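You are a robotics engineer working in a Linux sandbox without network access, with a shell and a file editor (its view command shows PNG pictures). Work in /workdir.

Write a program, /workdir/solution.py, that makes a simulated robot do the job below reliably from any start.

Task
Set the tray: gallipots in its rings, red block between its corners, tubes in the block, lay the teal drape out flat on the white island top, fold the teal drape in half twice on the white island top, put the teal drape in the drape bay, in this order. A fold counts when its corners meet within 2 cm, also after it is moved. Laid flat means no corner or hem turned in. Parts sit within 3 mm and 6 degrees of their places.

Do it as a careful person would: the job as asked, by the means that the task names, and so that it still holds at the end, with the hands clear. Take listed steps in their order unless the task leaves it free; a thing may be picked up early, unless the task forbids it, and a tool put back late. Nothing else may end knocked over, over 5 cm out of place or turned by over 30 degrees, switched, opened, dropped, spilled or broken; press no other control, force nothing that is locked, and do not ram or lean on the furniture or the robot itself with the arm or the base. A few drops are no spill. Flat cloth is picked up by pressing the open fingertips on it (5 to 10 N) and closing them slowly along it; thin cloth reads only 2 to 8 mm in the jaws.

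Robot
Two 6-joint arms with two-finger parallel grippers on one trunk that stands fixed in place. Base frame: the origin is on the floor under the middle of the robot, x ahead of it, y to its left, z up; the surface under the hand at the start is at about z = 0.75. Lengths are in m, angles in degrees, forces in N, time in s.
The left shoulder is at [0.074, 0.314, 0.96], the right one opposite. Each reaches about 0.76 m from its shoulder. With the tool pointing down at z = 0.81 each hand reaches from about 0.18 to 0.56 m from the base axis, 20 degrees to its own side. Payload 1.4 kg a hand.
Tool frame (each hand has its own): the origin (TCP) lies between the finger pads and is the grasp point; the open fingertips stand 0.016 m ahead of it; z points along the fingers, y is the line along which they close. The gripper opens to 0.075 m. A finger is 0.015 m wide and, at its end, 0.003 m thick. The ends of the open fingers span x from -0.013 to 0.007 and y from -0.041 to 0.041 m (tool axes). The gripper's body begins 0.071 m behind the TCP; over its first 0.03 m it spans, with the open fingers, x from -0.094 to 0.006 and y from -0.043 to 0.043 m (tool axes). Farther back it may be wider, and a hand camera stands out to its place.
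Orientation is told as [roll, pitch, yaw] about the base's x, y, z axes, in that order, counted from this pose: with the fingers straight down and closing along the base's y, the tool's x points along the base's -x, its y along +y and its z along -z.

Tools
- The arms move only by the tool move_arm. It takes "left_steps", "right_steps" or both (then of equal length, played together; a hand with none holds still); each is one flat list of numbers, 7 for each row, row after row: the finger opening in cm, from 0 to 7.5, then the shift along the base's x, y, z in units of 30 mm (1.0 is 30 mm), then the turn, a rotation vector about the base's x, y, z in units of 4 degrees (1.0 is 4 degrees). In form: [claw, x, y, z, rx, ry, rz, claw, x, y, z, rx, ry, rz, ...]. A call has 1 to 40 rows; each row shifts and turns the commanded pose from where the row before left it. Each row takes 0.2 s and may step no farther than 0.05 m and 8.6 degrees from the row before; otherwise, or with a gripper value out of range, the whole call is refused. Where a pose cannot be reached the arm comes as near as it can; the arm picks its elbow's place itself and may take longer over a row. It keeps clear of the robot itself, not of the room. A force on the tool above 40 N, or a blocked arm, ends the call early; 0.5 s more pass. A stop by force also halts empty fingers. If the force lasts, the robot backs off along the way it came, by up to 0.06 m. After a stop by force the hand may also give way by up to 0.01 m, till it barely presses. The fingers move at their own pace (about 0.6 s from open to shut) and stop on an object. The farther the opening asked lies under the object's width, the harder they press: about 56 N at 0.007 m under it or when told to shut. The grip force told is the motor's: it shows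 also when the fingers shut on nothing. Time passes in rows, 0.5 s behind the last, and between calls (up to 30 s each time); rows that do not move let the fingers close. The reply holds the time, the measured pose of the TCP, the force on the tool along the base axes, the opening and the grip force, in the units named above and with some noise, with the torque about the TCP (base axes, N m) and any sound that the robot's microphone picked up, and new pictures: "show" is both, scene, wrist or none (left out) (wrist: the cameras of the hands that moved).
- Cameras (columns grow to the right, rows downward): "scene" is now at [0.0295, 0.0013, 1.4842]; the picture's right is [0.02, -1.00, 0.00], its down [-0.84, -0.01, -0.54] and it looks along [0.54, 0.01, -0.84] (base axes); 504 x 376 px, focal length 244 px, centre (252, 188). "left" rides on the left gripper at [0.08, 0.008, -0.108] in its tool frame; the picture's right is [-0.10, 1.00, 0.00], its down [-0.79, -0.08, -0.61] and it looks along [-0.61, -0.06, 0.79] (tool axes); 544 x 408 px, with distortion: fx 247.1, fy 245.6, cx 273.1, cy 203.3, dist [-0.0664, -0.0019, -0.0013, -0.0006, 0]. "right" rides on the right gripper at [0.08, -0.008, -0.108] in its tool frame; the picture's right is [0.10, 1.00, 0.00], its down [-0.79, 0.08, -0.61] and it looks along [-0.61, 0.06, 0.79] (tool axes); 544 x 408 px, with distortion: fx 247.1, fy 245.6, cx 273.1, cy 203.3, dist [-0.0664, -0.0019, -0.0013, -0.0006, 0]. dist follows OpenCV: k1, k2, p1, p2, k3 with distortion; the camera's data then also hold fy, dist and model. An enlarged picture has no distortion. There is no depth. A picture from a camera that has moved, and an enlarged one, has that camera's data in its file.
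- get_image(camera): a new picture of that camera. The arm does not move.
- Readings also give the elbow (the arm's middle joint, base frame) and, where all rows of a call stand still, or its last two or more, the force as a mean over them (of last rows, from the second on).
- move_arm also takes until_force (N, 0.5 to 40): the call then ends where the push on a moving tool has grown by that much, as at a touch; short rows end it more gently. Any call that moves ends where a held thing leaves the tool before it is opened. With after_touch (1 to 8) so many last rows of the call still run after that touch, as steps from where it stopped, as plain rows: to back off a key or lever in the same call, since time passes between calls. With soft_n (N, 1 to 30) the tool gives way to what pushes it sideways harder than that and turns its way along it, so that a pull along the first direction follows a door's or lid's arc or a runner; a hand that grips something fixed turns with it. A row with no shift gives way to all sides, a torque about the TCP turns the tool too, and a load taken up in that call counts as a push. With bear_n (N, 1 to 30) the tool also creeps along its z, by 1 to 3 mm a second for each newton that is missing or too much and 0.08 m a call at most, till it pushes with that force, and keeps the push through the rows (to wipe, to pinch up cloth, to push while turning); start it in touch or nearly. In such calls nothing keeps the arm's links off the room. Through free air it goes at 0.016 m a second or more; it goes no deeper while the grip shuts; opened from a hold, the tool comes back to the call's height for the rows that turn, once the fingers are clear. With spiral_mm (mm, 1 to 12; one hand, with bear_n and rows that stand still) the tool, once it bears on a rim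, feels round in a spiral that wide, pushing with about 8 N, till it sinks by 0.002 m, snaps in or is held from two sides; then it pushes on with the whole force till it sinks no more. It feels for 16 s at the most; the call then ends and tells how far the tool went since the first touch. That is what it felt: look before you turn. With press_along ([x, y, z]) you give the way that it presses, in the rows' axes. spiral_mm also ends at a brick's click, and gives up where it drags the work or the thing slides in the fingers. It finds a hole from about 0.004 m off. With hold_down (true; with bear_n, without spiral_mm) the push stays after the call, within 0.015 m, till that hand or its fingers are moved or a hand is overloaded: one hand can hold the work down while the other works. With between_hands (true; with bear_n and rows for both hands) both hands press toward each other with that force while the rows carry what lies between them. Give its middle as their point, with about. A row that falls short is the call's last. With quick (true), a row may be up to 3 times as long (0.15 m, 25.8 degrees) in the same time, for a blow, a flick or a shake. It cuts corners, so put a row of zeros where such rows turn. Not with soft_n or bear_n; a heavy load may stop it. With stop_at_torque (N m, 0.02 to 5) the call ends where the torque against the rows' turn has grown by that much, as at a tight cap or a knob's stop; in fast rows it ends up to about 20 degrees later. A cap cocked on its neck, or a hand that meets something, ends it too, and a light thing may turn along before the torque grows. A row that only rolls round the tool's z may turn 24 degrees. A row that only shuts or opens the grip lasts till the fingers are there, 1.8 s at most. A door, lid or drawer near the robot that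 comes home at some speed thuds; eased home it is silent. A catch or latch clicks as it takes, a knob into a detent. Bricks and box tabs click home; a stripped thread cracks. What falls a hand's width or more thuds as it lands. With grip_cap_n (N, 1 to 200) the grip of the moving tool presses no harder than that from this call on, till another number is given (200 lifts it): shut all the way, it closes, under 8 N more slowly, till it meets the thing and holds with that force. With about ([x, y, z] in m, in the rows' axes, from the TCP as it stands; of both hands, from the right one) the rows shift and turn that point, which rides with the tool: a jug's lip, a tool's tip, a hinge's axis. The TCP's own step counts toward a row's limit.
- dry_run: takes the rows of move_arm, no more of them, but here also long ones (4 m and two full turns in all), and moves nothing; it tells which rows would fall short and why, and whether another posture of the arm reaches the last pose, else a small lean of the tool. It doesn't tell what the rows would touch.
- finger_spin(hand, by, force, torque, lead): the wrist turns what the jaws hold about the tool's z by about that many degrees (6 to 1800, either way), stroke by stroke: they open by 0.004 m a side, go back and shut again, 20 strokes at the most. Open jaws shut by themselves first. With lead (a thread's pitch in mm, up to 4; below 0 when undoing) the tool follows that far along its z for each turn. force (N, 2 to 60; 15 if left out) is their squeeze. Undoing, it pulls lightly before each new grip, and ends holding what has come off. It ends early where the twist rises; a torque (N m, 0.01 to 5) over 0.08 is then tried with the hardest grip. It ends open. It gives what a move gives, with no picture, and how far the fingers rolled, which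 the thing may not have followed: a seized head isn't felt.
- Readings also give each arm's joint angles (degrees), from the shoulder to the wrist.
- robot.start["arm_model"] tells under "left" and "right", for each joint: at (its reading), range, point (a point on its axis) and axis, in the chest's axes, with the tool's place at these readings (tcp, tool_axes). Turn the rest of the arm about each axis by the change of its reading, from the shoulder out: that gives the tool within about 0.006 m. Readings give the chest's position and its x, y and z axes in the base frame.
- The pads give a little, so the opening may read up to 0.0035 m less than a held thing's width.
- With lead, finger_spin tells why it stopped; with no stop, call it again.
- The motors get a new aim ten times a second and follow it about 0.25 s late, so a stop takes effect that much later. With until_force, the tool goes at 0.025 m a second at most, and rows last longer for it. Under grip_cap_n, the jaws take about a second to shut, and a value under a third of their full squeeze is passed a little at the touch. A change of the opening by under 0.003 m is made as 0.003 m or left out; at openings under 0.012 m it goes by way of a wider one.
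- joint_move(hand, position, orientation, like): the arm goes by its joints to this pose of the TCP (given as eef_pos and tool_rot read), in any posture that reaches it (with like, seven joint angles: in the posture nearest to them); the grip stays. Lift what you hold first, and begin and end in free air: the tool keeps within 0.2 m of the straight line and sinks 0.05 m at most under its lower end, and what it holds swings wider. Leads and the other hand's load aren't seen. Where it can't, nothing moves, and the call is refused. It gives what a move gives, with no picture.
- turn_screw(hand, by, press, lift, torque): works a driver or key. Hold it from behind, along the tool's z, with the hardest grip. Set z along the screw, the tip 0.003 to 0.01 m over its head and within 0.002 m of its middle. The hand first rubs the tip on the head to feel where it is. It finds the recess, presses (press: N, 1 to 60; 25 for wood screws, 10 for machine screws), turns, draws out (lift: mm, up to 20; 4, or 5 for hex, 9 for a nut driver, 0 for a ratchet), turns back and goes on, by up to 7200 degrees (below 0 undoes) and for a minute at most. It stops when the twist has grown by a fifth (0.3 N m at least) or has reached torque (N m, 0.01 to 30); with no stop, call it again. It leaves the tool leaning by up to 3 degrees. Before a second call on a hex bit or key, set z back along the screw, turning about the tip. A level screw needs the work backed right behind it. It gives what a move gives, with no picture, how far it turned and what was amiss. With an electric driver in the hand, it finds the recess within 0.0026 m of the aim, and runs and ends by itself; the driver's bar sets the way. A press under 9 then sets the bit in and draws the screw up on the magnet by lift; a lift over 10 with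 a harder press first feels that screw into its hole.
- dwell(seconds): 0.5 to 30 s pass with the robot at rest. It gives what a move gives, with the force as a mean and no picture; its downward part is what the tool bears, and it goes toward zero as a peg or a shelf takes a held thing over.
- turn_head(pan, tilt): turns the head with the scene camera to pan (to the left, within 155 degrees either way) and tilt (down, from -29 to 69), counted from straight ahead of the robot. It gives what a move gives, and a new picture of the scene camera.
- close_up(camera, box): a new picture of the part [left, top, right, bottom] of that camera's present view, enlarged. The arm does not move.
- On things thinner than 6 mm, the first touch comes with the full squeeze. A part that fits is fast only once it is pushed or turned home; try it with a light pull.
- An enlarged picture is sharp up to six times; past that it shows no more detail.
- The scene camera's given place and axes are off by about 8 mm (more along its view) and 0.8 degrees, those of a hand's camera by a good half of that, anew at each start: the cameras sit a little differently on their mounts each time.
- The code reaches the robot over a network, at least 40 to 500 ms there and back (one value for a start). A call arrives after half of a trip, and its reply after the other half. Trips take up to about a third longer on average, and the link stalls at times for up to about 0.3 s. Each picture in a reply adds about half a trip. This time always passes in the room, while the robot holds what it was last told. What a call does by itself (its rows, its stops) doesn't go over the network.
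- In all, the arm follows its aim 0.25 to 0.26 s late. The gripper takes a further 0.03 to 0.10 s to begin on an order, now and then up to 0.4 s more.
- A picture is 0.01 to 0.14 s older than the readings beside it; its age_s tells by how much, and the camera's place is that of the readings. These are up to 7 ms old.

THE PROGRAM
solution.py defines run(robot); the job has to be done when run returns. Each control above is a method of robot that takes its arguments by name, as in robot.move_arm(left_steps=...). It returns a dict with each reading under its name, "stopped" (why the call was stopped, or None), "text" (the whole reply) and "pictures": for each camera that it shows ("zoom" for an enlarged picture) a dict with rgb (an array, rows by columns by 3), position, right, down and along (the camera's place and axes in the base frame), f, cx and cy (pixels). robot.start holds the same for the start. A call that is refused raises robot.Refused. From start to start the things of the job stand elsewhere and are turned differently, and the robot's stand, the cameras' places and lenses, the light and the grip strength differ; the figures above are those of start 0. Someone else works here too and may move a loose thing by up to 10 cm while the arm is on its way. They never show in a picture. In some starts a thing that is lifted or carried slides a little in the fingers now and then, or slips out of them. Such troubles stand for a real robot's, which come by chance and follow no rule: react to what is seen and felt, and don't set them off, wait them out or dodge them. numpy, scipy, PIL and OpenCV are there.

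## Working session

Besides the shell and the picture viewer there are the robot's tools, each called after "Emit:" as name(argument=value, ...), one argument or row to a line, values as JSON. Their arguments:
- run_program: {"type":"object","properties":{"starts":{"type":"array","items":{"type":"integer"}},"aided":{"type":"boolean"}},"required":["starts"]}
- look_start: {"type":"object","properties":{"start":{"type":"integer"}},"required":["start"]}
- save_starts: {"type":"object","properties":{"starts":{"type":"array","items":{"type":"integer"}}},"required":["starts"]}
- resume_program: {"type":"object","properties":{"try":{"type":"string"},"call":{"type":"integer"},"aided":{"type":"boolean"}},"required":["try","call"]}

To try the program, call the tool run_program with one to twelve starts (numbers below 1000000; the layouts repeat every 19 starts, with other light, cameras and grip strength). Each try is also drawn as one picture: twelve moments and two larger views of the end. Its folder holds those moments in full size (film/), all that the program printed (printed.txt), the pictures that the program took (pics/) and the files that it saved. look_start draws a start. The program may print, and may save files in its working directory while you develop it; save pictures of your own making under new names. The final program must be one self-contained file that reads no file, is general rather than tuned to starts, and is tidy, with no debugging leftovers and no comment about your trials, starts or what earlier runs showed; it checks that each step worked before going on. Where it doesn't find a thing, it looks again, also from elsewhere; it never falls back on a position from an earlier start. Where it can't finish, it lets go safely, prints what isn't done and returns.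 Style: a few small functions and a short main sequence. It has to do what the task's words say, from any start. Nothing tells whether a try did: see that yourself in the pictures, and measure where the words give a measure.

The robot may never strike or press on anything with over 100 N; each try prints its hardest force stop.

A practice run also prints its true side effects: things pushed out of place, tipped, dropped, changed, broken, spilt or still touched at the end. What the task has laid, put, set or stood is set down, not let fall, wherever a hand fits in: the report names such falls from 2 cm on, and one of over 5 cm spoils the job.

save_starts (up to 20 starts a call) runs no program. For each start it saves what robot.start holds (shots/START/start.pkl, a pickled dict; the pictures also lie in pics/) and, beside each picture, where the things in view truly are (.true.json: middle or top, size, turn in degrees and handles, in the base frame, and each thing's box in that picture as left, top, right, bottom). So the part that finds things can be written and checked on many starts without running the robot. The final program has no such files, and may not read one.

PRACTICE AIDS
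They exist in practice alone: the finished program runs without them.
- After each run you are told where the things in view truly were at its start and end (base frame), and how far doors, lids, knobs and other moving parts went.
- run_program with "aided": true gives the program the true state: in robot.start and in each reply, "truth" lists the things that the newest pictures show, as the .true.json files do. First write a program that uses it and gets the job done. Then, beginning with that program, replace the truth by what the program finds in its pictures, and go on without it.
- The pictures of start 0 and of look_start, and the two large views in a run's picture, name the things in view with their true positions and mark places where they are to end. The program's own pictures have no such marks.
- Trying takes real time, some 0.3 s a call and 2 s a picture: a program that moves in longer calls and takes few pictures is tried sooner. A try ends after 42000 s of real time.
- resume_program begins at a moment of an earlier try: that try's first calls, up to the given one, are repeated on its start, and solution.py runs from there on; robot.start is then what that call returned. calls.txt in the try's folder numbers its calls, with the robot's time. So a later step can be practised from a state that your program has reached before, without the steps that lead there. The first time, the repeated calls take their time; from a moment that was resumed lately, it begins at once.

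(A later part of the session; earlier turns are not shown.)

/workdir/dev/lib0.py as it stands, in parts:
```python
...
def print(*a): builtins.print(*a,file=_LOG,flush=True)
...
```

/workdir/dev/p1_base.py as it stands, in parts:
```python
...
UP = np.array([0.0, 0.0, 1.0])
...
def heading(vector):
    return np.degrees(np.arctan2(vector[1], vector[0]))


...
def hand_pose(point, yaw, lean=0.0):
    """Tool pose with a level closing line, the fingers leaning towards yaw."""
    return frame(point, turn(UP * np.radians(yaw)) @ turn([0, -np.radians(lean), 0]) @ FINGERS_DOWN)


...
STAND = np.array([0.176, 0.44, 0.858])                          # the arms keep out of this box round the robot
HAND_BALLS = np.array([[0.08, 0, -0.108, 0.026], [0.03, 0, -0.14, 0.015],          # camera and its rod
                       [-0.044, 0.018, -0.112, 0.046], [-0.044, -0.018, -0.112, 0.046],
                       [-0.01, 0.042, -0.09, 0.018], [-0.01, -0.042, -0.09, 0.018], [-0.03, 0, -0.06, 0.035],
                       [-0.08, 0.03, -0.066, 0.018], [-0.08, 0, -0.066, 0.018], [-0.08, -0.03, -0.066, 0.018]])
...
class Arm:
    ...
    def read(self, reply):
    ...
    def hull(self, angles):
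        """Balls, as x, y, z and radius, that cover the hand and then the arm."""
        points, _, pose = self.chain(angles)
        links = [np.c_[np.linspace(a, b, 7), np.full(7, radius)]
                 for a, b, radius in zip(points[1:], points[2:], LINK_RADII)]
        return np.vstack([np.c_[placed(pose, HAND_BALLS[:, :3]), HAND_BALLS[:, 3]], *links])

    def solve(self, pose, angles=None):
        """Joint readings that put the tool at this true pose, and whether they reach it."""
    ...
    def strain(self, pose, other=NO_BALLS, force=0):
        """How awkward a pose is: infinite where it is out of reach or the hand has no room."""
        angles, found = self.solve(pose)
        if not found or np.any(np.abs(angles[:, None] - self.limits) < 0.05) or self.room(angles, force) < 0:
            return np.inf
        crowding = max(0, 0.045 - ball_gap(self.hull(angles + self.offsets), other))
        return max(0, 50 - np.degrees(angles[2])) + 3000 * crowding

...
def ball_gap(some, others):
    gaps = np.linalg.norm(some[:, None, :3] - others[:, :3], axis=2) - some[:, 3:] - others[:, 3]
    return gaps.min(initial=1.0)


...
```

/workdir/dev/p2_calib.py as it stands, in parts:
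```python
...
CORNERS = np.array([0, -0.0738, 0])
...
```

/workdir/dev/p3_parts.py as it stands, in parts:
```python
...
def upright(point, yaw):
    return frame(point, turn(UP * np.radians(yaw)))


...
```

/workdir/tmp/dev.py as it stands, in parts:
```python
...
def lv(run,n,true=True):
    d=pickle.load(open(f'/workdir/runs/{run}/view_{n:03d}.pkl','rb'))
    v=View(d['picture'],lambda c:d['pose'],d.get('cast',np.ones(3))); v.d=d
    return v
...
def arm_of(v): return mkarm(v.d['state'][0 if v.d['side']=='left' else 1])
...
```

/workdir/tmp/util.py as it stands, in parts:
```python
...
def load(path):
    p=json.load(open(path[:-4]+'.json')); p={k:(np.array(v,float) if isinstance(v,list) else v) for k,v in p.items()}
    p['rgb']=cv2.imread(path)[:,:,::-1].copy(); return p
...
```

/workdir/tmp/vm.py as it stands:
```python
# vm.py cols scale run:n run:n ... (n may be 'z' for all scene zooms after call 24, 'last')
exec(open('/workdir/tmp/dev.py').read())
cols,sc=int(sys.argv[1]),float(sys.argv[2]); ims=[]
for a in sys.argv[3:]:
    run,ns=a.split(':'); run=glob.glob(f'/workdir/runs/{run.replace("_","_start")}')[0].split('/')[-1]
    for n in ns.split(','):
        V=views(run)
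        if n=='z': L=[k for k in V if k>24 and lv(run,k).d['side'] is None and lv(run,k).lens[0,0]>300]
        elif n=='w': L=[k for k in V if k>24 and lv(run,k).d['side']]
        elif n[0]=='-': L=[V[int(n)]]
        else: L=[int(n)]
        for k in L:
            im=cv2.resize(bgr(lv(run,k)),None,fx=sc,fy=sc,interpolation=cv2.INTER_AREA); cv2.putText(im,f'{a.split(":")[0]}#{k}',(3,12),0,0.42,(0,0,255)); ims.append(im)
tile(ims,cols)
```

```bash
cd /workdir; ls runs/132_start128 | grep -v view_; tail -22 runs/132_start128/log.txt | cut -c1-230; cat dev/p3_parts.py
```

```text
calls.txt
film
film.png
log.txt
part0.pkl
part1.pkl
pics
printed.txt
solution.py
NOTE see red block 88 [76] [484.1 290.3 747.9]
#89 move_arm t=136.4 | l n=5 at [0.4811 0.2878 0.8105] err [-0.1 -2.2  1.7][ 0.3 -0.  -0.4  0.6  0.2  0.5] F[ 2.7 -0.3  0.2] w=0.0746 g=0.1 
#90 move_arm t=137.4 | l n=1 at [0.4795 0.2892 0.8079] err [-1.6 -0.7 -1. ][0.1 0.  0.2 0.1 0.2 0.4] F[-1.5 -0.2  0.9] w=0.0746 g=0.0 
#91 close_up t=None {'camera': 'left', 'box': [187, 79, 359, 208]}
NOTE see red block 91 [77] [483.  291.6 748.1]
NOTE key obstacle l -0.004 92
#92 move_arm t=139.3 | l n=3 at [0.483  0.2919 0.7745] err [-0.   0.3  0.4][-0.  -0.1  0.1 -0.1  0.  -0.2] F[-0.4 -0.2  1.4] w=0.0746 g=0.1 
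#93 close_up t=None {'camera': 'left', 'box': [164, 97, 379, 258]}
NOTE see red block 93 [73] [482.4 291.2 748.4]
NOTE key obstacle l -0.004 94
#94 move_arm t=142.0 | l n=1 at [0.4831 0.2922 0.7734] err [ 0.2  0.7 -0.6][-0.1  0.   0.1 -0.3 -0.1 -0.4] F[-2.  -0.2  1.3] w=0.0598 g=20.6 {'grip_cap_n': 20}
NOTE width 0.0598 lean 10.0 J3 88.0
#95 move_arm t=143.6 | l n=4 at [0.4804 0.2918 0.7996] err [-2.   0.6 -4.9][-0.1  0.9 -0.4  0.5 -0.1 -0.1] F[ 3.1  0.1 -3. ] w=0.0598 g=20.0 
NOTE FAILED Failed("a place is out of the left arm's reach") [('run', 1919), ('attempt', 1907), ('set_tray', 1164), ('set_part', 1150), ('bring', 993), ('easiest', 923)]
NOTE key obstacle l -0.001 96
#96 move_arm t=146.3 | l n=2 at [0.4781 0.2922 0.7751] err [-2.3  0.4 -3.1][-0.   0.4  0.1  0.1  0.1  0.1] F[ 4.1 -0.6 -0.1] w=0.0598 g=19.9 {'until_force': 15}
NOTE key obstacle l -0.001 97
#97 move_arm t=147.8 | l n=2 at [0.478  0.2913 0.7749] err [-2.4 -0.5 -3.3][0.1 0.4 0.1 0.1 0.2 0.2] F[-2.4 -0.6  0.6] w=0.0748 g=0.1 
#98 move_arm t=148.8 | r n=1 at [ 0.1729 -0.5251  0.9362] err [-0.  -0.1  0.5][ 0.  -0.2  0.1 -0.1  0.1  0. ] F[ 1.7 -1.9  0.9] w=0.075 g=0.0 
#99 move_arm t=149.8 | r n=1 at [ 0.1698 -0.529   0.9371] err [-0.1  1.  -2.9][-0.   0.3  0.4 -0.3 -0.2 -0.2] F[ 0.6  1.4 -0.2] w=0.075 g=0.1 
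#100 move_arm t=151.6 | l n=5 at [0.4706 0.2903 0.8737] err [-0.2  0.2 -1.1][ 0.   0.1  0.  -0.   0.1 -0.1] F[ 0.6  0.9 -1.7] w=0.0748 g=0.1 
#101 move_arm t=154.8 | l n=12 at [0.1704 0.5307 0.9407] err [0.4 0.7 0.8][ 0.  -0.3  0.1 -0.3  0.1  0.1] F[2.4 2.8 1.1] w=0.0748 g=0.1 


# ---------------------------------------------------------------- seeing the parts

def circle(radius, z, count=36):
    angles = np.linspace(0, 2 * np.pi, count, endpoint=False)
    return np.c_[radius * np.cos(angles), radius * np.sin(angles), np.full(count, z)]


def darkness(view):
    return -np.log(np.max(colours(view), axis=0) + 30) / 2


def redness(view):
    red, green, _ = colours(view)
    return (red - green) / (red + green + 20)


def pinkness(view):
    tint = redness(view)
    return 3.5 * cv2.GaussianBlur(np.maximum(tint, 0) * ~grown(tint > 0.33, max(2, round(0.0012 * view.lens[0, 0] / 0.17))), (0, 0), 0.8)


class Part:
    """A kind of part. Its frame is in the middle of its foot; `shape` spans what stands out in `tint`."""

    def __init__(self, name, size, shape, tint, grip_at, sunk, foot=TOP):
        self.name, self.size, self.shape, self.tint = name, np.array(size), np.vstack(shape), tint
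        self.grip_at, self.sunk, self.foot = grip_at, sunk, foot

    def balls(self, pose):
        """Balls that cover the part."""
        spare = np.maximum(self.size - self.size[0], 0.008) / 2
        middles = [[0, y, self.size[2] / 2 + z] for y in spare[1] * np.linspace(-1, 1, 3)
                   for z in spare[2] * np.linspace(-1, 1, 4)]
        return np.c_[placed(pose, middles), np.full(len(middles), self.size[0] / 2)]


GALLIPOT = Part("gallipot", [0.042, 0.042, 0.03], circle(0.0199, 0.03), darkness, 0.027, MARK_HEIGHT)
BLOCK = Part("red block", [0.032, 0.06, 0.028],
             [[x, y, z] for x in (-0.0159, 0.0159) for y in (-0.0298, 0.0298) for z in (0, 0.028)], redness, 0.026, MARK_HEIGHT)
TUBE = Part("tube", [0.018, 0.018, 0.08], [circle(0.0068, 0.019), circle(0.0068, 0.0385)], pinkness, 0.072, 0.023, FLOOR)
HOLE = Part("hole", [0.018, 0.018, 0], circle(0.009, 0), darkness, 0, 0)
HOLES = np.array([[0, -0.016, 0.005], [0, 0.016, 0.005]])


def hull_sides(pixels):
    """The corners of the convex hull of some pixels, with each side's run and outward normal."""
    corners = pixels[cv2.convexHull(pixels.astype(np.float32), returnPoints=False)[:, 0]]
    runs = np.roll(corners, -1, axis=0) - corners
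    return corners, runs, unit(runs[:, ::-1] * [1, -1] + 1e-9)


def edges_round(view, tint, pixels, reach, skip, thin):
    """The clearest edges or thin lines, so many pixels in or out from a hull, that lie against something light.

    Sides between two corners that are marked in `skip` are left out.
    """
    corners, runs, normals = hull_sides(pixels)
    skip = np.isin(corners[:, 0], pixels[skip, 0])
    ends = np.r_[0, np.cumsum(np.linalg.norm(runs, axis=1) * ~(skip & np.roll(skip, -1)))]
    places = np.interp(np.linspace(0, ends[-1], 120, endpoint=False), ends, np.arange(len(ends)))
    side, steps = places.astype(int), np.arange(-reach - 2, reach + 2.1, 0.5)
    lines = (corners[side] + runs[side] * (places % 1)[:, None])[:, None] + normals[side][:, None] * steps[:, None]
    profile = sample(tint, lines)
    if thin:
        profile = cv2.blur(profile, (1, 3)) - 0.9 * cv2.blur(profile, (17, 3))
    fall = profile[:, :-6] - profile[:, 6:]
    best, top = fall.argmax(1), fall.max(1)
    weight = np.maximum(fall - 0.6 * top[:, None], 0) * (np.abs(np.arange(fall.shape[1]) - best[:, None]) < 5)
    edges = np.einsum("ij,ijk->ik", weight, lines[:, 3:-3]) / (weight.sum(1, keepdims=True) + 1e-9)
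    beyond = sample(view.rgb[..., 0], (edges + 2 * normals[side])[None])[0]
    return edges[(top > 0.07) & (best % (fall.shape[1] - 1) > 0) & (beyond > 50) & view.shows(edges)]


def fit_part(views, part, pose, doubts, footless=False):
    """The part's pose near a guess that is doubtful by so much along and about its axes; or None."""
    shape, doubts, change = part.shape, np.array(doubts), np.zeros(6)
    skip = footless & (shape[:, 2] < shape[:, 2].max())
    tints = {view: part.tint(view) for view in views}
    pixel = {view: np.linalg.norm(placed(pose, shape.mean(0)) - view.origin) / view.lens[0, 0] for view in views}

    def moved(change):
        return pose @ frame(UP * part.grip_at + change[:3], turn(change[3:])) @ frame(-UP * part.grip_at)

    def misses(view, change):
        corners, _, normals = hull_sides(view.project(placed(moved(change), shape)))
        return (edges[view] @ normals.T - (corners * normals).sum(1)).max(1) * pixel[view]

    def costs(change):
        return np.concatenate([scale * np.arctan(misses(view, change) / scale) / (pixel[view] + 0.0005)
                               for view in views] + [change / doubts])
    for reach in (0.008, 0.004, 0.002, 0.0012):
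        edges = {view: edges_round(view, tints[view], view.project(placed(moved(change), shape)), reach / pixel[view], skip,
                                   part is GALLIPOT) for view in views}
        if min(map(len, edges.values())) < 30:
            return None
        scale = max(reach / 3, *pixel.values())
        change = least_squares(costs, change, x_scale=doubts, max_nfev=15).x
    spare = [np.sum(np.abs(misses(view, change)) < max(0.0004, pixel[view])) - 40 - 15000 * pixel[view] for view in views]
    log(quality(spare))
    return moved(change) if min(spare) > 0 else None


def rim_votes(view, grid):
    """How well a gallipot's rim, with something dark inside, shows round each point of a millimetre grid."""
    blur = max(0.5, 0.0004 * view.lens[0, 0] / np.linalg.norm(view.origin - grid[0, 0]))
    red, _, blue = (view.sample(colour, grid) for colour in colours(view, blur))
    shade, votes, dark = np.log(red + 20), [], []
    slope = cv2.Sobel(shade, -1, 0, 1) + 1j * cv2.Sobel(shade, -1, 1, 0)
    edges = slope ** 2 / (np.abs(slope) ** 2 + 0.25) * ~grown(np.abs(blue - red) > 0.3 * (blue + red + 20), 2)
    for way in circle(1, 0, 32)[:, :2]:
        inner, rim, outer = (-np.round(way * radius).astype(int) for radius in (16, 20, 25))
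        votes.append(cv2.GaussianBlur(np.roll((edges / complex(*way) ** 2).real, rim, (0, 1)), (0, 0), 1.2))
        dark.append(np.clip((np.roll(shade, outer, (0, 1)) - np.roll(shade, inner, (0, 1))) / 0.3, -1, 1))
    return (np.mean(votes, 0) - np.std(votes, 0) / 2 + np.mean(dark, 0) / 15) * view.shows(view.project(grid))


def rim_guesses(view, low, high, depths=(0,)):
    """Where gallipots stand between two corners of a level patch, or so much nearer; the clearest first."""
    grid = grid_of(*map(np.arange, low[:2], high[:2], [0.001] * 2), FLOOR + GALLIPOT.size[2])
    sight, found, poses = unit(view.origin - grid.mean((0, 1))), [], []
    for depth in depths:
        votes = rim_votes(view, grid + sight * depth)
        peaks = (votes >= cv2.dilate(votes, np.ones((31, 31)))) & (votes > 0.13)
        found += zip(-votes[peaks], (grid[peaks] + sight * depth - UP * GALLIPOT.size[2]).tolist())
    for _, point in sorted(found):
        poses += [frame(point)] * all(apart(pose[:3, 3], point) > 0.035 for pose in poses)
    return poses


def patch_guesses(view, part):
    """Where patches of the part's tint and of about its size show."""
    for blob in blobs(part.tint(view) > 0.25, 12):
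        points = view.on_level(pixels_of(blob), part.foot + part.shape[:, 2].mean())
        middle, sides, angle = cv2.minAreaRect(flat_points(points))
        if 0.5 < min(sides) / np.ptp(part.shape[:, 0]) < 2.5:
            yaw = wrapped(angle + 90 * (sides[0] > sides[1]), 180) if part is BLOCK else 0
            yield frame(level(middle, part.foot), turn(UP * np.radians(yaw)))


def find_parts(view, part, low, high, height_doubt=0.0003, known=()):
    """The poses of all parts of a kind that stand between two corners of a level patch."""
    guesses = rim_guesses(view, low - 0.03, high + 0.03, (-0.01, 0, 0.01)) if part is GALLIPOT else patch_guesses(view, part)
    tilt = 0.04 if part is GALLIPOT else 1e-3
    doubts = [0.01, 0.01, height_doubt, tilt, tilt, 0.3 if part is BLOCK else 1e-3]
    poses = (fit_part([view], part, guess, doubts) for guess in (*known, *guesses)
             if np.all((low[:2] < guess[:2, 3]) & (guess[:2, 3] < high[:2])))
    return [pose for pose in poses if pose is not None]


def around(point, radius):
    return point + radius * np.vstack([np.eye(3), -np.eye(3)])


def apart(a, b):
    return np.linalg.norm((a - b)[..., :2], axis=-1)


def nearest(poses, point):
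    return min(poses, key=lambda pose: apart(pose[:3, 3], point), default=None)


def upright(point, yaw):
    return frame(point, turn(UP * np.radians(yaw)))


def survey_parts(rig, tray):
    """The poses of the parts on and beside the tray, kind by kind, as the head sees them."""
    low, high = tray[:3, 3] - [0.13, 0.15, 0], tray[:3, 3] + [0.48, 0.3, 0]
    view = rig.zoom([low, high, level([low[0], high[1]], TOP + 0.06), level([high[0], low[1]], TOP)])
    return {GALLIPOT: rim_guesses(view, low, high)[:len(RINGS)]} | {part: find_parts(view, part, low, high) for part in (BLOCK, TUBE)}


def sight_hole(view, tray, hole):
    """The tray's frame, shifted across the line of sight so that this hole lies where it shows."""
    for part, place, doubt in ((BLOCK, CORNERS, 0.004), (HOLE, hole + UP * TUBE.sunk, 0.0007)):
        seen = fit_part([view], part, tray @ frame(place), [doubt] * 3 + [0.001, 0.001, 0.02], True)
        if seen is not None:
            sight = unit(seen[:3, 3] - view.origin)
            tray = shifted(tray, np.cross(sight, np.cross(seen[:3, 3] - placed(tray, place), sight)))
    return tray


# ---------------------------------------------------------------- setting the parts

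PLACES = [(GALLIPOT, RINGS[1]), (GALLIPOT, RINGS[0]), (BLOCK, CORNERS), (TUBE, CORNERS + HOLES[0]), (TUBE, CORNERS + HOLES[1])]
FINGER = [[-0.002, 0.012], [-0.008, 0], [0.003, 0], [-0.02, -0.02], [-0.006, -0.02], [0.008, -0.02],
          [-0.038, -0.045], [-0.02, -0.045], [0, -0.045], [0.018, -0.045]]


def rim_balls(tray):
    rim = np.vstack([np.linspace(a, b, 24) for a, b in zip(TRAY_RIM, np.roll(TRAY_RIM, 1, axis=0))])
    return np.c_[placed(tray, rim) - UP * 0.006, np.full(len(rim), 0.01)]


def finger_balls(hand, opening):
    points = [[x, side * (opening / 2 + 0.001), z] for x, z in FINGER for side in (-1, 1)]
    return np.c_[placed(hand, points), np.full(len(points), 0.005)]


def backed(hand, distance):
    return shifted(hand, unit(UP - hand[:3, 2]) * distance)


def easiest(arm, options):
    """The first of some lists of poses that the arm takes at ease, else the least awkward one."""
    best = (np.inf, None)
    for poses in options:
        strain = max(arm.strain(pose) for pose in poses)
        if strain == 0:
            return poses
        best = min(best, (strain, poses), key=lambda found: found[0])
    if best[1] is None:
        raise Failed(f"a place is out of the {arm.side} arm's reach")
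    return best[1]


def choose_part(rig, tray, step):
    """Where the part for this step stands; all else on the table becomes an obstacle."""
    part, place = PLACES[step]
    for _ in head_views(rig):
        found = survey_parts(rig, tray)
        log('NOTE survey', [len(x) for x in found.values()])
        done = [kind.balls(tray @ frame(spot)) for kind, spot in PLACES[:step]]
        loose = [pose for pose in found[part]
                 if all(kind is not part or apart(pose[:3, 3], placed(tray, spot)) > 0.02 for kind, spot in PLACES[:step])]
        chosen = nearest(loose, placed(tray, place))
        if chosen is not None:
            others = [kind.balls(pose) for kind in found for pose in found[kind] if apart(pose[:3, 3], chosen[:3, 3]) > 0.02]
            rig.left.obstacles = np.vstack([rim_balls(tray), *done, *others])
            return chosen
    raise Failed(f"no {part.name} was found standing free")


def choose_grasp(arm, part, pose):
    """The handiest pose of the hand round a part that leaves the fingers room."""
    point = placed(pose, UP * part.grip_at)
    yaws = arm.bearing(point) + np.array([0, -25, 25, -50, 50, -75, 75])
    if part is BLOCK:
        yaws = [wrapped(heading(pose[:3, 0]), 180)]
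    hands = (hand_pose(point, yaw, lean) for yaw in yaws for lean in range(0, 51, 5))
    return easiest(arm, ([hand, shifted(hand, UP * 0.04), backed(hand, 0.09)] for hand in hands
                         if ball_gap(finger_balls(hand, arm.opening), arm.obstacles) > -0.005 * (part is BLOCK)))[0]


def check_held(arm, part):
    if abs(arm.width - part.size[1]) > 0.005:
        raise Slipped(f"the {part.name} is not in the fingers")


def take(rig, arm, part, pose):
    """Closes in on a part, looking at it again and again, and lifts it; returns its pose in the hand."""
    arm.opening = min(OPEN, part.size[1] + 0.02)
    hand = choose_grasp(arm, part, pose)
    rig.travel({arm: backed(hand, 0.09)})
    for back in (0.035, 0, None):
        view = rig.zoom(around(placed(pose, part.shape.mean(0)), 0.05), arm)
        doubt = 0.03 if back else 0.012
        seen = nearest(find_parts(view, part, pose[:3, 3] - doubt, pose[:3, 3] + doubt, 0.01, [pose] * (not back)), pose[:3, 3])
        log('NOTE see', part.name, view.n, QUALITY, None if seen is None else (seen[:3, 3] * 1000).round(1))
        if seen is None:
            raise Slipped(f"the {part.name} is not where it was seen")
        twist = wrapped(heading(seen[:3, 1]) - heading(hand[:3, 1]), 180) if part is BLOCK else 0
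        hand = frame(placed(seen, UP * part.grip_at), turn(UP * np.radians(twist)) @ hand[:3, :3])
        pose = upright(seen[:3, 3], heading(hand[:3, 1]) - 90)
        if back is not None:
            if rig.move({arm: [backed(hand, back)]}, speed=0.06):
                raise Slipped(f"the hand met something on its way to the {part.name}")
            rig.settle({arm: backed(hand, back)}, 0.002, 2)
    held = np.linalg.inv(arm.pose) @ pose
    held[1, 3] = 0
    rig.grip([arm], 0, grip_cap_n=20)
    log('NOTE width', arm.width, 'lean', np.degrees(np.arccos(-hand[2, 2])).round(), 'J3', np.degrees(arm.angles[2]).round())
    check_held(arm, part)
    rig.move({arm: [shifted(hand, UP * (0.042 if part is TUBE else 0.03))]}, speed=0.05)
    check_held(arm, part)
    return held


def bring(rig, arm, part, held, tray, place):
    """Carries the part over its place, no higher than need be; returns how it is to be turned on the tray."""
    spins = {GALLIPOT: (0, -25, -50, -90), BLOCK: (0, 180), TUBE: (-50, -70, -90)}[part]
    hand = np.linalg.inv(held)
    end, = easiest(arm, ([tray @ upright(place, spin) @ hand] for spin in spins))
    start = arm.pose
    for height in TOP + np.array([0.03, 0.05, 0.07, 0.1]):
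        way = np.linspace(level((start @ held)[:3, 3], height), level(placed(tray, place), height), 40)
        below = apart(way[:, None], arm.obstacles[:, :3]).min(0) < part.size[1] / 2 + arm.obstacles[:, 3] + 0.008
        if np.max(arm.obstacles[below, 2:].sum(1), initial=0) < height - 0.004:
            break
    over = shifted(end, UP * max(height - (end @ held)[2, 3], part.sunk + (0.03 if part is TUBE else 0.02)))
    rig.move({arm: [backed(start, max(0, height - (start @ held)[2, 3])), over]}, speed=0.12)
    check_held(arm, part)
    return heading((np.linalg.inv(tray) @ end @ held)[:3, 0])


def watch(rig, part, pose, tray, goal, doubts, footless):
    """The poses of a part, or None, and of the tray, as the left hand sees them; both hands look at a tube."""
    points, views = np.vstack([around(placed(at, UP * 0.02), 0.055) for at in (pose, tray @ goal)]), []
    for arm in rig.arms if part is TUBE else [rig.left]:
        view = rig.zoom(points, arm)
        if part is TUBE:
            seen = sight_hole(view, tray, goal[:3, 3])
        else:
            whole = rig.look(arm)
            marks = sight_marks(whole, tray, 0.01)
            seen = whole.pose @ np.linalg.inv(marks[0]) if marks else tray
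        log('NOTE place', view.n, (gap(tray @ goal, seen @ goal) * 1000).round(1)[:3])
        tray = seen if arm is rig.left else tray
        view.pose = tray @ np.linalg.inv(seen) @ view.pose
        views.append(view)
    seen = fit_part(views, part, pose, doubts, footless)
    if seen is None and part is TUBE:
        seen = fit_part(views[1:], part, pose, doubts, footless)
    log('NOTE part', QUALITY, None if seen is None else (gap(pose, seen) * ([1000] * 3 + [57.3] * 3)).round(1))
    log(check(part, tray, pose if seen is None else seen))
    return seen, tray


def levers_of(arm, point):
    """How a point that rides with the hand moves as base, shoulder and elbow turn."""
    joints, axes, _ = arm.chain(arm.angles + arm.offsets)
    return np.cross(axes, point - joints)[:3].T


def line_up(rig, arm, foot, mouth, play):
    """Sets base and elbow so that the shoulder alone takes a point in the hand to a mouth just below it.

    Slow joints go in jerks, so this is done by trial; returns the number of trials. A blocked hand backs off.
    """
    way = np.sign(arm.way[:3])
    for count in range(80):
        point = placed(arm.pose, foot)
        levers, above = levers_of(arm, point), point[2] - mouth[2]
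        short = np.linalg.solve(levers, mouth - point)
        aside = np.linalg.norm(levers - np.outer(levers[:, 1], levers[2] / levers[2, 1]), axis=0)
        step = np.clip(short * 0.7, -0.006, 0.006) * (np.abs(short) * aside > play)
        step[1] = (np.sign(0.011 - above) + np.sign(0.002 - above)) * 0.0006 / levers[2, 1]
        log('creep', (1000 * (point - mouth)).round(1), (short * aside * 1000).round(1), np.degrees(arm.aim - arm.angles).round(2))
        if not (step.any() or way.any()) or arm.width < 0.005:
            break
        if np.abs(arm.aim - arm.angles)[:3].max() > 0.033:
            rig.move({arm: [shifted(arm.pose, UP * 0.012)]}, speed=0.05, learn=False)
            break
        rig.play({arm: [arm.aim + np.r_[step + (np.sign(step) - way) * FRICTION[:3] / 2, 0, 0, 0]]})
        way, arm.way = np.sign(step), np.zeros(6)
    log('NOTE creep', count, (1000 * (point - mouth)).round(1))
    return count


def sink(rig, arm, foot, ends):
    """Takes a point in the hand through these places with the wrist at rest; returns how far it fell short."""
    point, aim, aims = placed(arm.pose, foot), arm.aim, []
    levers = levers_of(arm, point)
    for run in np.diff([point, *ends], axis=0):
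        count = 1 + int(np.linalg.norm(run) / 0.004)
        step = np.r_[np.linalg.solve(levers, run) / count, 0, 0, 0]
        way = np.sign(step) * (np.abs(step) > 0.002)
        aim, arm.way = aim + (way - arm.way) * FRICTION / 2, way
        aims += [aim + step * (index + 1) for index in range(count)]
        aim = aims[-1]
    rig.play({arm: aims})
    log('NOTE sink', (1000 * (placed(arm.pose, foot) - ends[-1])).round(1))
    return (placed(arm.pose, foot) - ends[-1])[2]


def put(rig, arm, part, held, tray, goal):
    """Lowers the held part into its place, looking at both on the way; begins anew if it catches on the rim."""
    for _ in range(8):
        for looks in range(6):
            seen, tray = watch(rig, part, arm.pose @ held, tray, goal, [0.004, 0.002, 0.004, 0.02, 0.05, 0.02], part is TUBE)
            held = held if seen is None else np.linalg.inv(arm.pose) @ seen
            mouth, foot = placed(tray @ goal, UP * part.sunk), held[:3, 3]
            arc = levers_of(arm, mouth)[:, 1] / levers_of(arm, mouth)[2, 1]
            if not looks:
                over = upright(mouth + arc * 0.013, heading((tray @ goal)[:3, 0]))
                rig.move({arm: [over @ np.linalg.inv(held)]}, speed=0.05)
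            trials = line_up(rig, arm, foot, mouth, 0.0004 + 0.0001 * looks if part is TUBE and looks else 0.001)
            check_held(arm, part)
            if looks and (not trials or part is not TUBE):
                break
        point, depth = placed(arm.pose, foot), min(part.sunk, 0.008)
        if sink(rig, arm, foot, [point - arc * (point[2] - mouth[2] + 0.0015), mouth - UP * depth]) < depth / 2:
            sink(rig, arm, foot, [mouth - UP * (part.sunk - 0.001)])
            return tray
        rig.move({arm: [shifted(arm.pose, UP * 0.022)]}, speed=0.05, learn=False)
    raise Failed(f"the {part.name} does not go into its place")


def stands_in_hole(rig, arm, tray, goal):
    """Whether this hand sees a tube's tint straight over the hole."""
    view = rig.zoom(around(placed(tray @ goal, UP * 0.02), 0.055), arm)
    axis = placed(sight_hole(view, tray, goal[:3, 3]) @ goal, [np.outer(np.linspace(0.028, 0.036, 5), UP)])
    log('NOTE sits tube', np.median(view.sample(pinkness(view), axis)))
    return np.median(view.sample(pinkness(view), axis)) > 0.18


def sits(rig, arm, part, tray, goal):
    """Lets go of the part, and tells whether it stands in its place; one that leans on the rim is nudged in."""
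    hand, top = arm.pose, frame(UP * part.size[2])
    for _ in range(4):
        rig.grip([arm], min(OPEN, part.size[1] + 0.012))
        rig.move({arm: [shifted(hand, UP * 0.035)]}, speed=0.05, learn=False)
        if part is TUBE:
            return all(stands_in_hole(rig, eye, tray, goal) for eye in rig.arms)
        pose, tray = watch(rig, part, tray @ goal, tray, goal, [0.004, 0.004, 0.0002, 0.1, 0.1, 0.1], True)
        off = np.ones(6) if pose is None else gap(tray @ goal @ top, pose @ top)
        log('NOTE sits', (off * ([1000] * 3 + [57.3] * 3)).round(1))
        if np.linalg.norm(off[:2]) < 0.002 and np.linalg.norm(off[3:]) < 0.085:
            return True
        if np.linalg.norm(off[:2]) > 0.008:
            break
        log('NOTE key nudge')
        rig.move({arm: [hand]}, speed=0.05, learn=False)
        rig.grip([arm], 0)
        rig.move({arm: [shifted(arm.pose, unit(level(off, 0)) * 0.004)]}, speed=0.02, learn=False)
    return False


def withdraw(rig, arm):
    """Opens the fingers and takes the hand up and back to its resting place."""
    if arm.opening == 0:
        rig.grip([arm], min(OPEN, arm.width + 0.014))
    rise = max(0, TOP + 0.125 - arm.point[2])
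    pose = backed(arm.pose, rise)
    if not arm.solve(pose, arm.angles)[1]:
        pose = shifted(arm.pose, unit(UP - toward(arm.bearing(arm.point))) * rise)
    rig.move({arm: [pose]}, speed=0.12)
    rig.travel({arm: rest_pose(arm)})


def set_part(rig, tray, step):
    part, place = PLACES[step]
    arm = rig.left
    for _ in range(6):
        try:
            pose = choose_part(rig, tray, step)
            if part is TUBE:
                rig.travel({rig.right: hand_pose(placed(tray, place) + UP * 0.16 - toward(50) * 0.19, 50, 17)})
            held = take(rig, arm, part, pose)
            goal = upright(place, bring(rig, arm, part, held, tray, place))
            seated = sits(rig, arm, part, put(rig, arm, part, held, tray, goal), goal)
        except Slipped:
            log('NOTE key SLIPPED', sys.exc_info()[1])
            seated = False
        for hand in rig.arms if part is TUBE else [arm]:
            withdraw(rig, hand)
        if seated:
            return
    raise Failed(f"a {part.name} would not sit in its place")


def set_tray(rig, tray):
    for step in range(len(PLACES)):
        set_part(rig, tray, step)
        log(stage(rig, tray, f'part{step}'))
    for arm in rig.arms:
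        arm.obstacles = np.vstack([rim_balls(tray), *(part.balls(tray @ frame(place)) for part, place in PLACES)]) + [0, 0, 0, 0.003]
    rig.grip([rig.left], OPEN, grip_cap_n=200)
```

```bash
cd /workdir && cat > tmp/t31.py <<'EOF'
exec(open('tmp/dev.py').read())
log=lambda *a:None
st=pickle.load(open('runs/132_start128/part1.pkl','rb')); tray=st['tray']
v=lv('132_start128',93); a=arm_of(v); print('tray',tray[:3,3],heading(tray[:3,0]),'off',np.degrees(a.offsets))
hand=a.pose; pose=upright([0.4824,0.2912,0.7484],heading(hand[:3,1])-90); held=np.linalg.inv(hand)@pose
for lean in (0,5,10,15):
  for up in (0,0.03):
    end=tray@upright(CORNERS,0)@hand_pose(UP*(0.026+up),0,lean)
    q,f=a.solve(end); told=a.hull(q)[:len(HAND_BALLS)]; true=a.hull(q+a.offsets)
    print(lean,up,f,np.degrees(q).round(),'stand',(np.abs(told[:,:3])-told[:,3:]-STAND).max(1).min().round(4),'obst',round(ball_gap(true,a.obstacles),4),a.strain(end))
print(np.degrees(a.limits).round().T)
EOF
python3 tmp/t31.py; grep -E "NOTE (size|key)|^PEEK " runs/132_start130/log.txt | tail -32 | paste -sd'|'
```

```text
tray [0.2958 0.0857 0.754 ] 0.6256502947744036 off [-0.4993 -0.3407  1.2465  1.6441  3.5061  0.0474]
0 0 True [46. 41. 96. 41. 86. 46.] stand 0.0159 obst 0.0498 0
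0 0.03 True [46. 38. 94. 46. 86. 46.] stand 0.0385 obst 0.0752 0
5 0 True [ 48.  38. 100.  36.  90.  48.] stand 0.0065 obst 0.0515 0
5 0.03 True [48. 35. 98. 42. 90. 48.] stand 0.0315 obst 0.0771 0
10 0 True [ 49.  35. 104.  31.  94.  49.] stand -0.0023 obst 0.0531 inf
10 0.03 True [ 49.  32. 102.  37.  94.  49.] stand 0.0236 obst 0.0789 0
15 0 True [ 51.  33. 108.  27.  98.  50.] stand -0.0105 obst 0.0544 inf
15 0.03 True [ 51.  29. 106.  32.  98.  50.] stand 0.015 obst 0.0802 0
[[-144.  -84.   27.  -84.    6. -114.]
 [ 169.  114.  171.   84.  174.  114.]]
NOTE size [  2.  -2.  -0. -32.] 35|NOTE key smooth -1|NOTE key draw 32|PEEK 289|NOTE size [  3.  -2.  -2. -31.] 39|NOTE key obstacle l -0.009 295|NOTE key obstacle l -0.007 297|NOTE key obstacle l -0.009 299|NOTE key obstacle l -0.017 300|PEEK 320|NOTE size [ -2.   1. -15.   4.] 15|NOTE key smooth 1|PEEK 322|NOTE size [ -2.   1. -15.   4.] 15|NOTE key smooth -1|PEEK 324|NOTE size [ -2.   0. -15.   4.] 15|NOTE key obstacle l -0.002 330|NOTE key obstacle l -0.015 331|PEEK 351|NOTE size [ -6.  -4. -16.   2.] 15|NOTE key smooth 1|PEEK 353|NOTE size [ -5.  -4. -16.   2.] 15|NOTE key smooth -1|PEEK 355|NOTE size [ -5.  -4. -16.   2.] 15|NOTE key obstacle l -0.004 361|NOTE key obstacle l -0.016 362|PEEK 382|NOTE size [ -2.  -4. -15.   2.] 14|NOTE key blunt [0 1 0 1]
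```

```bash
cd /workdir; grep -l "robot's own\|would meet" runs/1[0-3]*/log.txt | head; grep -h -o "out of reach[^.]*" runs/1[0-3]*/log.txt | sort | uniq -c | sort -rn | head; grep -n "reaches(" dev/p*.py; python3 tmp/vm.py 3 1.15 132_130:$(grep -E "^PEEK " runs/132_start130/log.txt | cut -d' ' -f2 | sed -n '1p;2p;3p;4p;7p;10p' | paste -sd,)
```

```text
runs/100_start50/log.txt
     13 out of reach, approached as far as the arm can: row 1 (row 1: the arm can't take that pose from this posture; short by 0
      3 out of reach, approached as far as the arm can: row 1 (row 1: the arm would meet the other arm; short by 0
      1 out of reach, approached as far as the arm can: row 5 (row 5: the arm would meet the other arm; short by 0
dev/p1_base.py:239:    def reaches(self, *poses):
dev/p2_calib.py:235:            pose = next((pose for pose in poses if arm.reaches(pose)), None)
```

View /workdir/tmp/m.png

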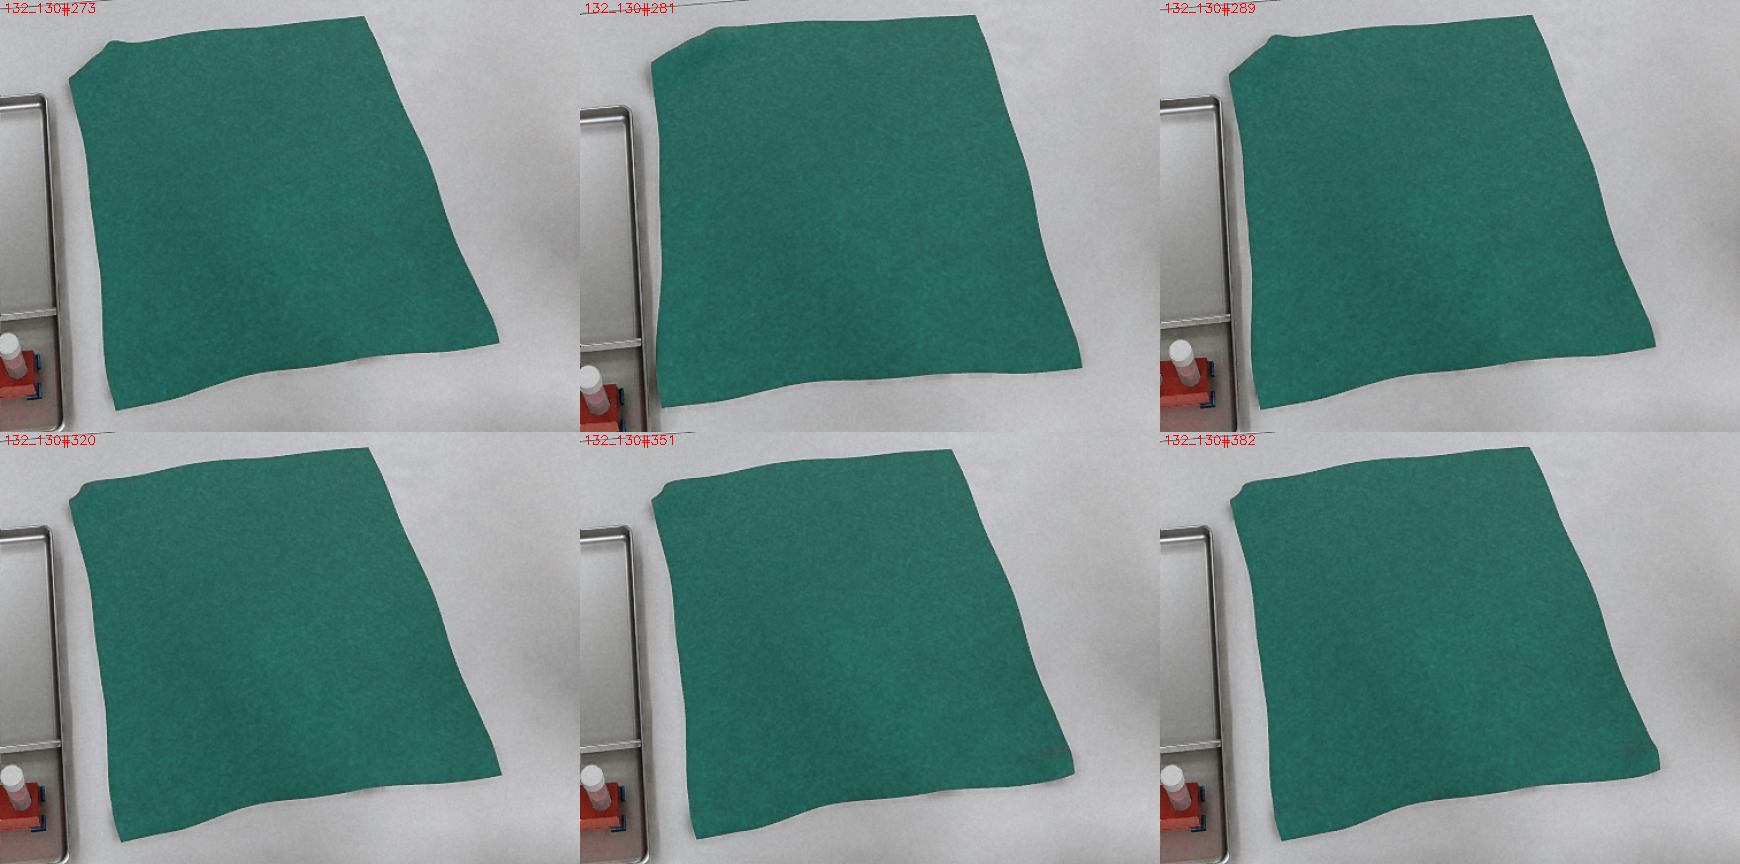

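```bash
cd /workdir && awk '/DUMP set_tray/{f=1} f&&/PEEK 273/{exit} f' runs/132_start130/log.txt | grep -v get_image | cut -c1-330 | tail -32
```

```text
#245 move_arm t=326.6 | l n=4 at [ 0.351  -0.1435  0.7786] err [ 1.3 -2.   1.2][ 0.1 -0.2  0.1 -0.5  0.2  0. ] F[ 1.6 -3.2  0.2] w=0.045 g=0.0 
#246 move_arm t=328.7 | l n=7 at [ 0.3505 -0.142   0.7703] err [ 0.8 -0.6  5. ][ 0.1 -0.7  0.2  0.2  0.2 -0.3] F[ 1.8 -1.6 17.4] w=0.0447 g=0.0 
NOTE press left -0.0066 lean 18 off 0.0027 J3 54
#247 move_arm t=330.0 | l n=2 at [ 0.3483 -0.1377  0.7691] err [-1.6  1.6 -7.9][ 0.1  1.3 -0.8  0.5  0.  -0.1] F[-3.6  4.8 -1.7] w=0.045 g=0.1 
#248 move_arm t=332.1 | l n=7 at [ 0.3498 -0.1384  0.7652] err [-0.   0.8 -0.1][ 0.  -0.3  0.7 -0.4  0.1 -0.1] F[ 2.5 -5.6  9.6] w=0.0447 g=0.0 
NOTE press left -0.0015 lean 18 off 0.0014 J3 55
#249 move_arm t=334.8 | l n=7 at [ 0.3624 -0.141   0.7628] err [-7.6  0.4 -2.1][ 0.4  0.3 -0.2  1.  -0.7  0.1] F[-5.4  5.1 11.3] w=0.0037 g=9.6 
#250 move_arm t=336.1 | l n=3 at [ 0.3684 -0.1398  0.7729] err [-1.7  1.6 -4.2][-0.   0.6 -0.2  0.4 -0.2 -0.1] F[ 2.7 -3.8 -1.5] w=0.0022 g=59.5 
NOTE scoop left 0.0022 taken 0.0379 reach 0.0147
#251 move_arm t=339.1 | r n=11 at [ 0.2959 -0.4596  0.8353] err [-0.9 -0.3 -0.8][-0.1  0.1  0.1 -0.1  0.1 -0. ] F[ 0.9 -1.7  1.1] w=0.0447 g=0.0 
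#253 move_arm t=340.7 | r n=3 at [ 0.2967 -0.4585  0.9161] err [-0.   0.9  0.1][ 0.  -0.4  0.4 -0.3 -0.1  0.1] F[-0.5 -0.9 -2.1] w=0.0447 g=0.0 
#255 move_arm t=342.3 | r n=3 at [ 0.2555 -0.4587  0.8352] err [ 1.  -2.3 -0.8][-0.2  0.4 -0.3 -0.3  0.1 -0.2] F[ 0.9 -0.1  2.9] w=0.0447 g=0.1 
#257 move_arm t=344.0 | r n=3 at [ 0.2594 -0.4573  0.7779] err [-0.8 -0.4 -0.1][-0.1  0.2 -0.2  0.3  0.1 -0.3] F[-0.3 -0.5  3. ] w=0.0447 g=0.1 
#258 move_arm t=346.1 | r n=7 at [ 0.2576 -0.457   0.7643] err [-2.6 -0.2 -1.7][-0.2  0.2  0.2 -0.1  0.4  0.2] F[ 0.7 -2.2 10.8] w=0.0447 g=0.2 
NOTE press right 0.0001 lean 0 off -0.0011 J3 133
#259 move_arm t=348.8 | r n=7 at [ 0.2693 -0.4573  0.7651] err [-8.6  2.4 -1.4][-0.3  0.2  0.1  1.6  0.8 -0.5] F[-3.   0.7  9.6] w=0.0022 g=60.2 
#260 move_arm t=349.9 | r n=2 at [ 0.2775 -0.4597  0.7774] err [-0.2  0.4 -0.7][-0.1  0.1  0.  -0.  -0.1  0.1] F[ 0.9 -2.3 -2.4] w=0.0022 g=60.5 
NOTE scoop right 0.0022 taken 0.0354 reach 0.0146
#261 move_arm t=356.5 | l n=27 at [ 0.4781 -0.1633  1.1621] err [ 3.9 -0.9 -7. ][-0.3  1.1 -0.9  0.8 -0.  -0.5] F[-0.2  0.4 -1.7] w=0.002 g=60.2 | r n=27 at [ 0.3832 -0.4746  1.1761] err [-1.5  1.6 -1.1][-0.1 -0.3  0.4  0.1 -0.2 -0. ] F[-2.6  2.7 -3.2] w=0.0022 g=59.9 
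#262 move_arm t=359.1 | l n=9 at [ 0.5128 -0.0145  1.168 ] err [ 0.1 -4.1 -6. ][ 0.3  0.7 -0.   0.1  0.  -0.5] F[-2.9  2.9 -4. ] w=0.002 g=60.0 | r n=9 at [ 0.5084 -0.3388  1.1707] err [-1.7  1.3 -3.4][-0.  -0.1  0.3  0.7 -0.3  0.1] F[-3.7  0.5 -4.4] w=0.0025 g=59.8 
#263 dwell t=361.3 {'seconds': 1.5}
#264 move_arm t=366.6 | l n=21 at [ 0.3313 -0.0102  0.8321] err [ 0.8  0.1 -0.8][-0.   0.4 -0.3  0.2  0.4  0.2] F[ 1.6 -0.8  1.5] w=0.002 g=59.8 | r n=21 at [ 0.3295 -0.3398  0.8327] err [ 1.5  0.4 -0.2][ 0.2  0.3  0.3 -1.2 -0.   0.1] F[2.7 0.1 1.2] w=0.0022 g=59.9 
#265 move_arm t=368.2 | l n=4 at [ 0.2994 -0.0117  0.7917] err [ 1.5 -1.3 -0.2][-0.1  0.2 -0.1 -0.4  0.2  0.1] F[-1.   0.3 -0.2] w=0.002 g=60.0 | r n=4 at [ 0.3004 -0.3421  0.7938] err [ 5.  -1.7  2. ][-0.1  0.5 -0.6 -0.7 -0.5  0. ] F[-1.3  3.4  2.2] w=0.0022 g=60.1 
#266 move_arm t=369.2 | l n=1 at [ 0.2977 -0.0108  0.7942] err [-0.2 -0.4  2.3][ 0.1 -0.5  0.2 -0.   0.1  0.1] F[ 3.  -4.7 -3. ] w=0.002 g=60.2 | r n=1 at [ 0.2945 -0.3396  0.7907] err [-0.9  0.5 -1.3][ 0.2  0.2 -0.   0.1  0.2 -0. ] F[ 1.9 -1.5 -2.1] w=0.0022 g=60.0 
#267 move_arm t=370.1 | l n=1 at [ 0.2985 -0.0095  0.7926] err [0.6 0.8 0.7][-0.1 -0.2  0.2 -0.1  0.2  0.1] F[-2.3  5.5  1.4] w=0.002 g=60.1 | r n=1 at [ 0.2953 -0.3405  0.7923] err [-0.1 -0.4  0.4][-0.3 -0.   0.  -0.  -0.3 -0.1] F[ 1.7  1.2 -1.5] w=0.0022 g=59.4 
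NOTE release [([307, -9, 779], 'took', [38, 15], 'z', [0.5, 0.0, -0.86], 'y', [0.86, 0.0, 0.5]), ([303, -340, 778], 'took', [35, 15], 'z', [0.5, 0.0, -0.86], 'y', [0.86, -0.0, 0.5])]
#268 move_arm t=372.1 | l n=3 at [ 0.2977 -0.01    0.7918] err [-0.2  0.4 -0.1][ 0.  -0.   0.2 -0.1  0.1  0. ] F[-0.1  1.3  1.1] w=0.06 g=0.0 | r n=3 at [ 0.2959 -0.3404  0.7929] err [ 0.4 -0.2  1.1][-0.2 -0.3  0.3 -0.5 -0.3 -0. ] F[ 2.6 -1.2 -3.2] w=0.0602 g=0.0 
#269 move_arm t=373.8 | l n=5 at [ 0.2967 -0.0098  0.8748] err [0.4 0.1 1.8][-0.1 -0.4  0.2 -0.1 -0.  -0.2] F[ 1.8 -3.  -2.3] w=0.06 g=0.0 | r n=5 at [ 0.2955 -0.3417  0.8745] err [ 0.9 -1.3  1.6][-0.2 -0.1 -0.3  0.  -0.1 -0.4] F[ 3.3  0.4 -3.7] w=0.0602 g=0.0 
#270 move_arm t=376.8 | r n=11 at [ 0.1699 -0.5293  0.9432] err [-0.1  0.8  3.2][ 0.1 -0.4 -0.3  0.5  0.2  0.3] F[-2.   4.2 -2.7] w=0.0602 g=0.0 
#271 move_arm t=382.8 | l n=26 at [0.1688 0.5263 0.9408] err [-1.1 -3.7  0.9][ 0.1 -0.6  0.5  0.4 -0.2 -0.1] F[ 0.2 -0.3 -0.9] w=0.06 g=0.0 
#272 turn_head t=384.0 {'pan': -6, 'tilt': 58}
#273 close_up t=None {'camera': 'scene', 'box': [215, 144, 355, 248]}
```

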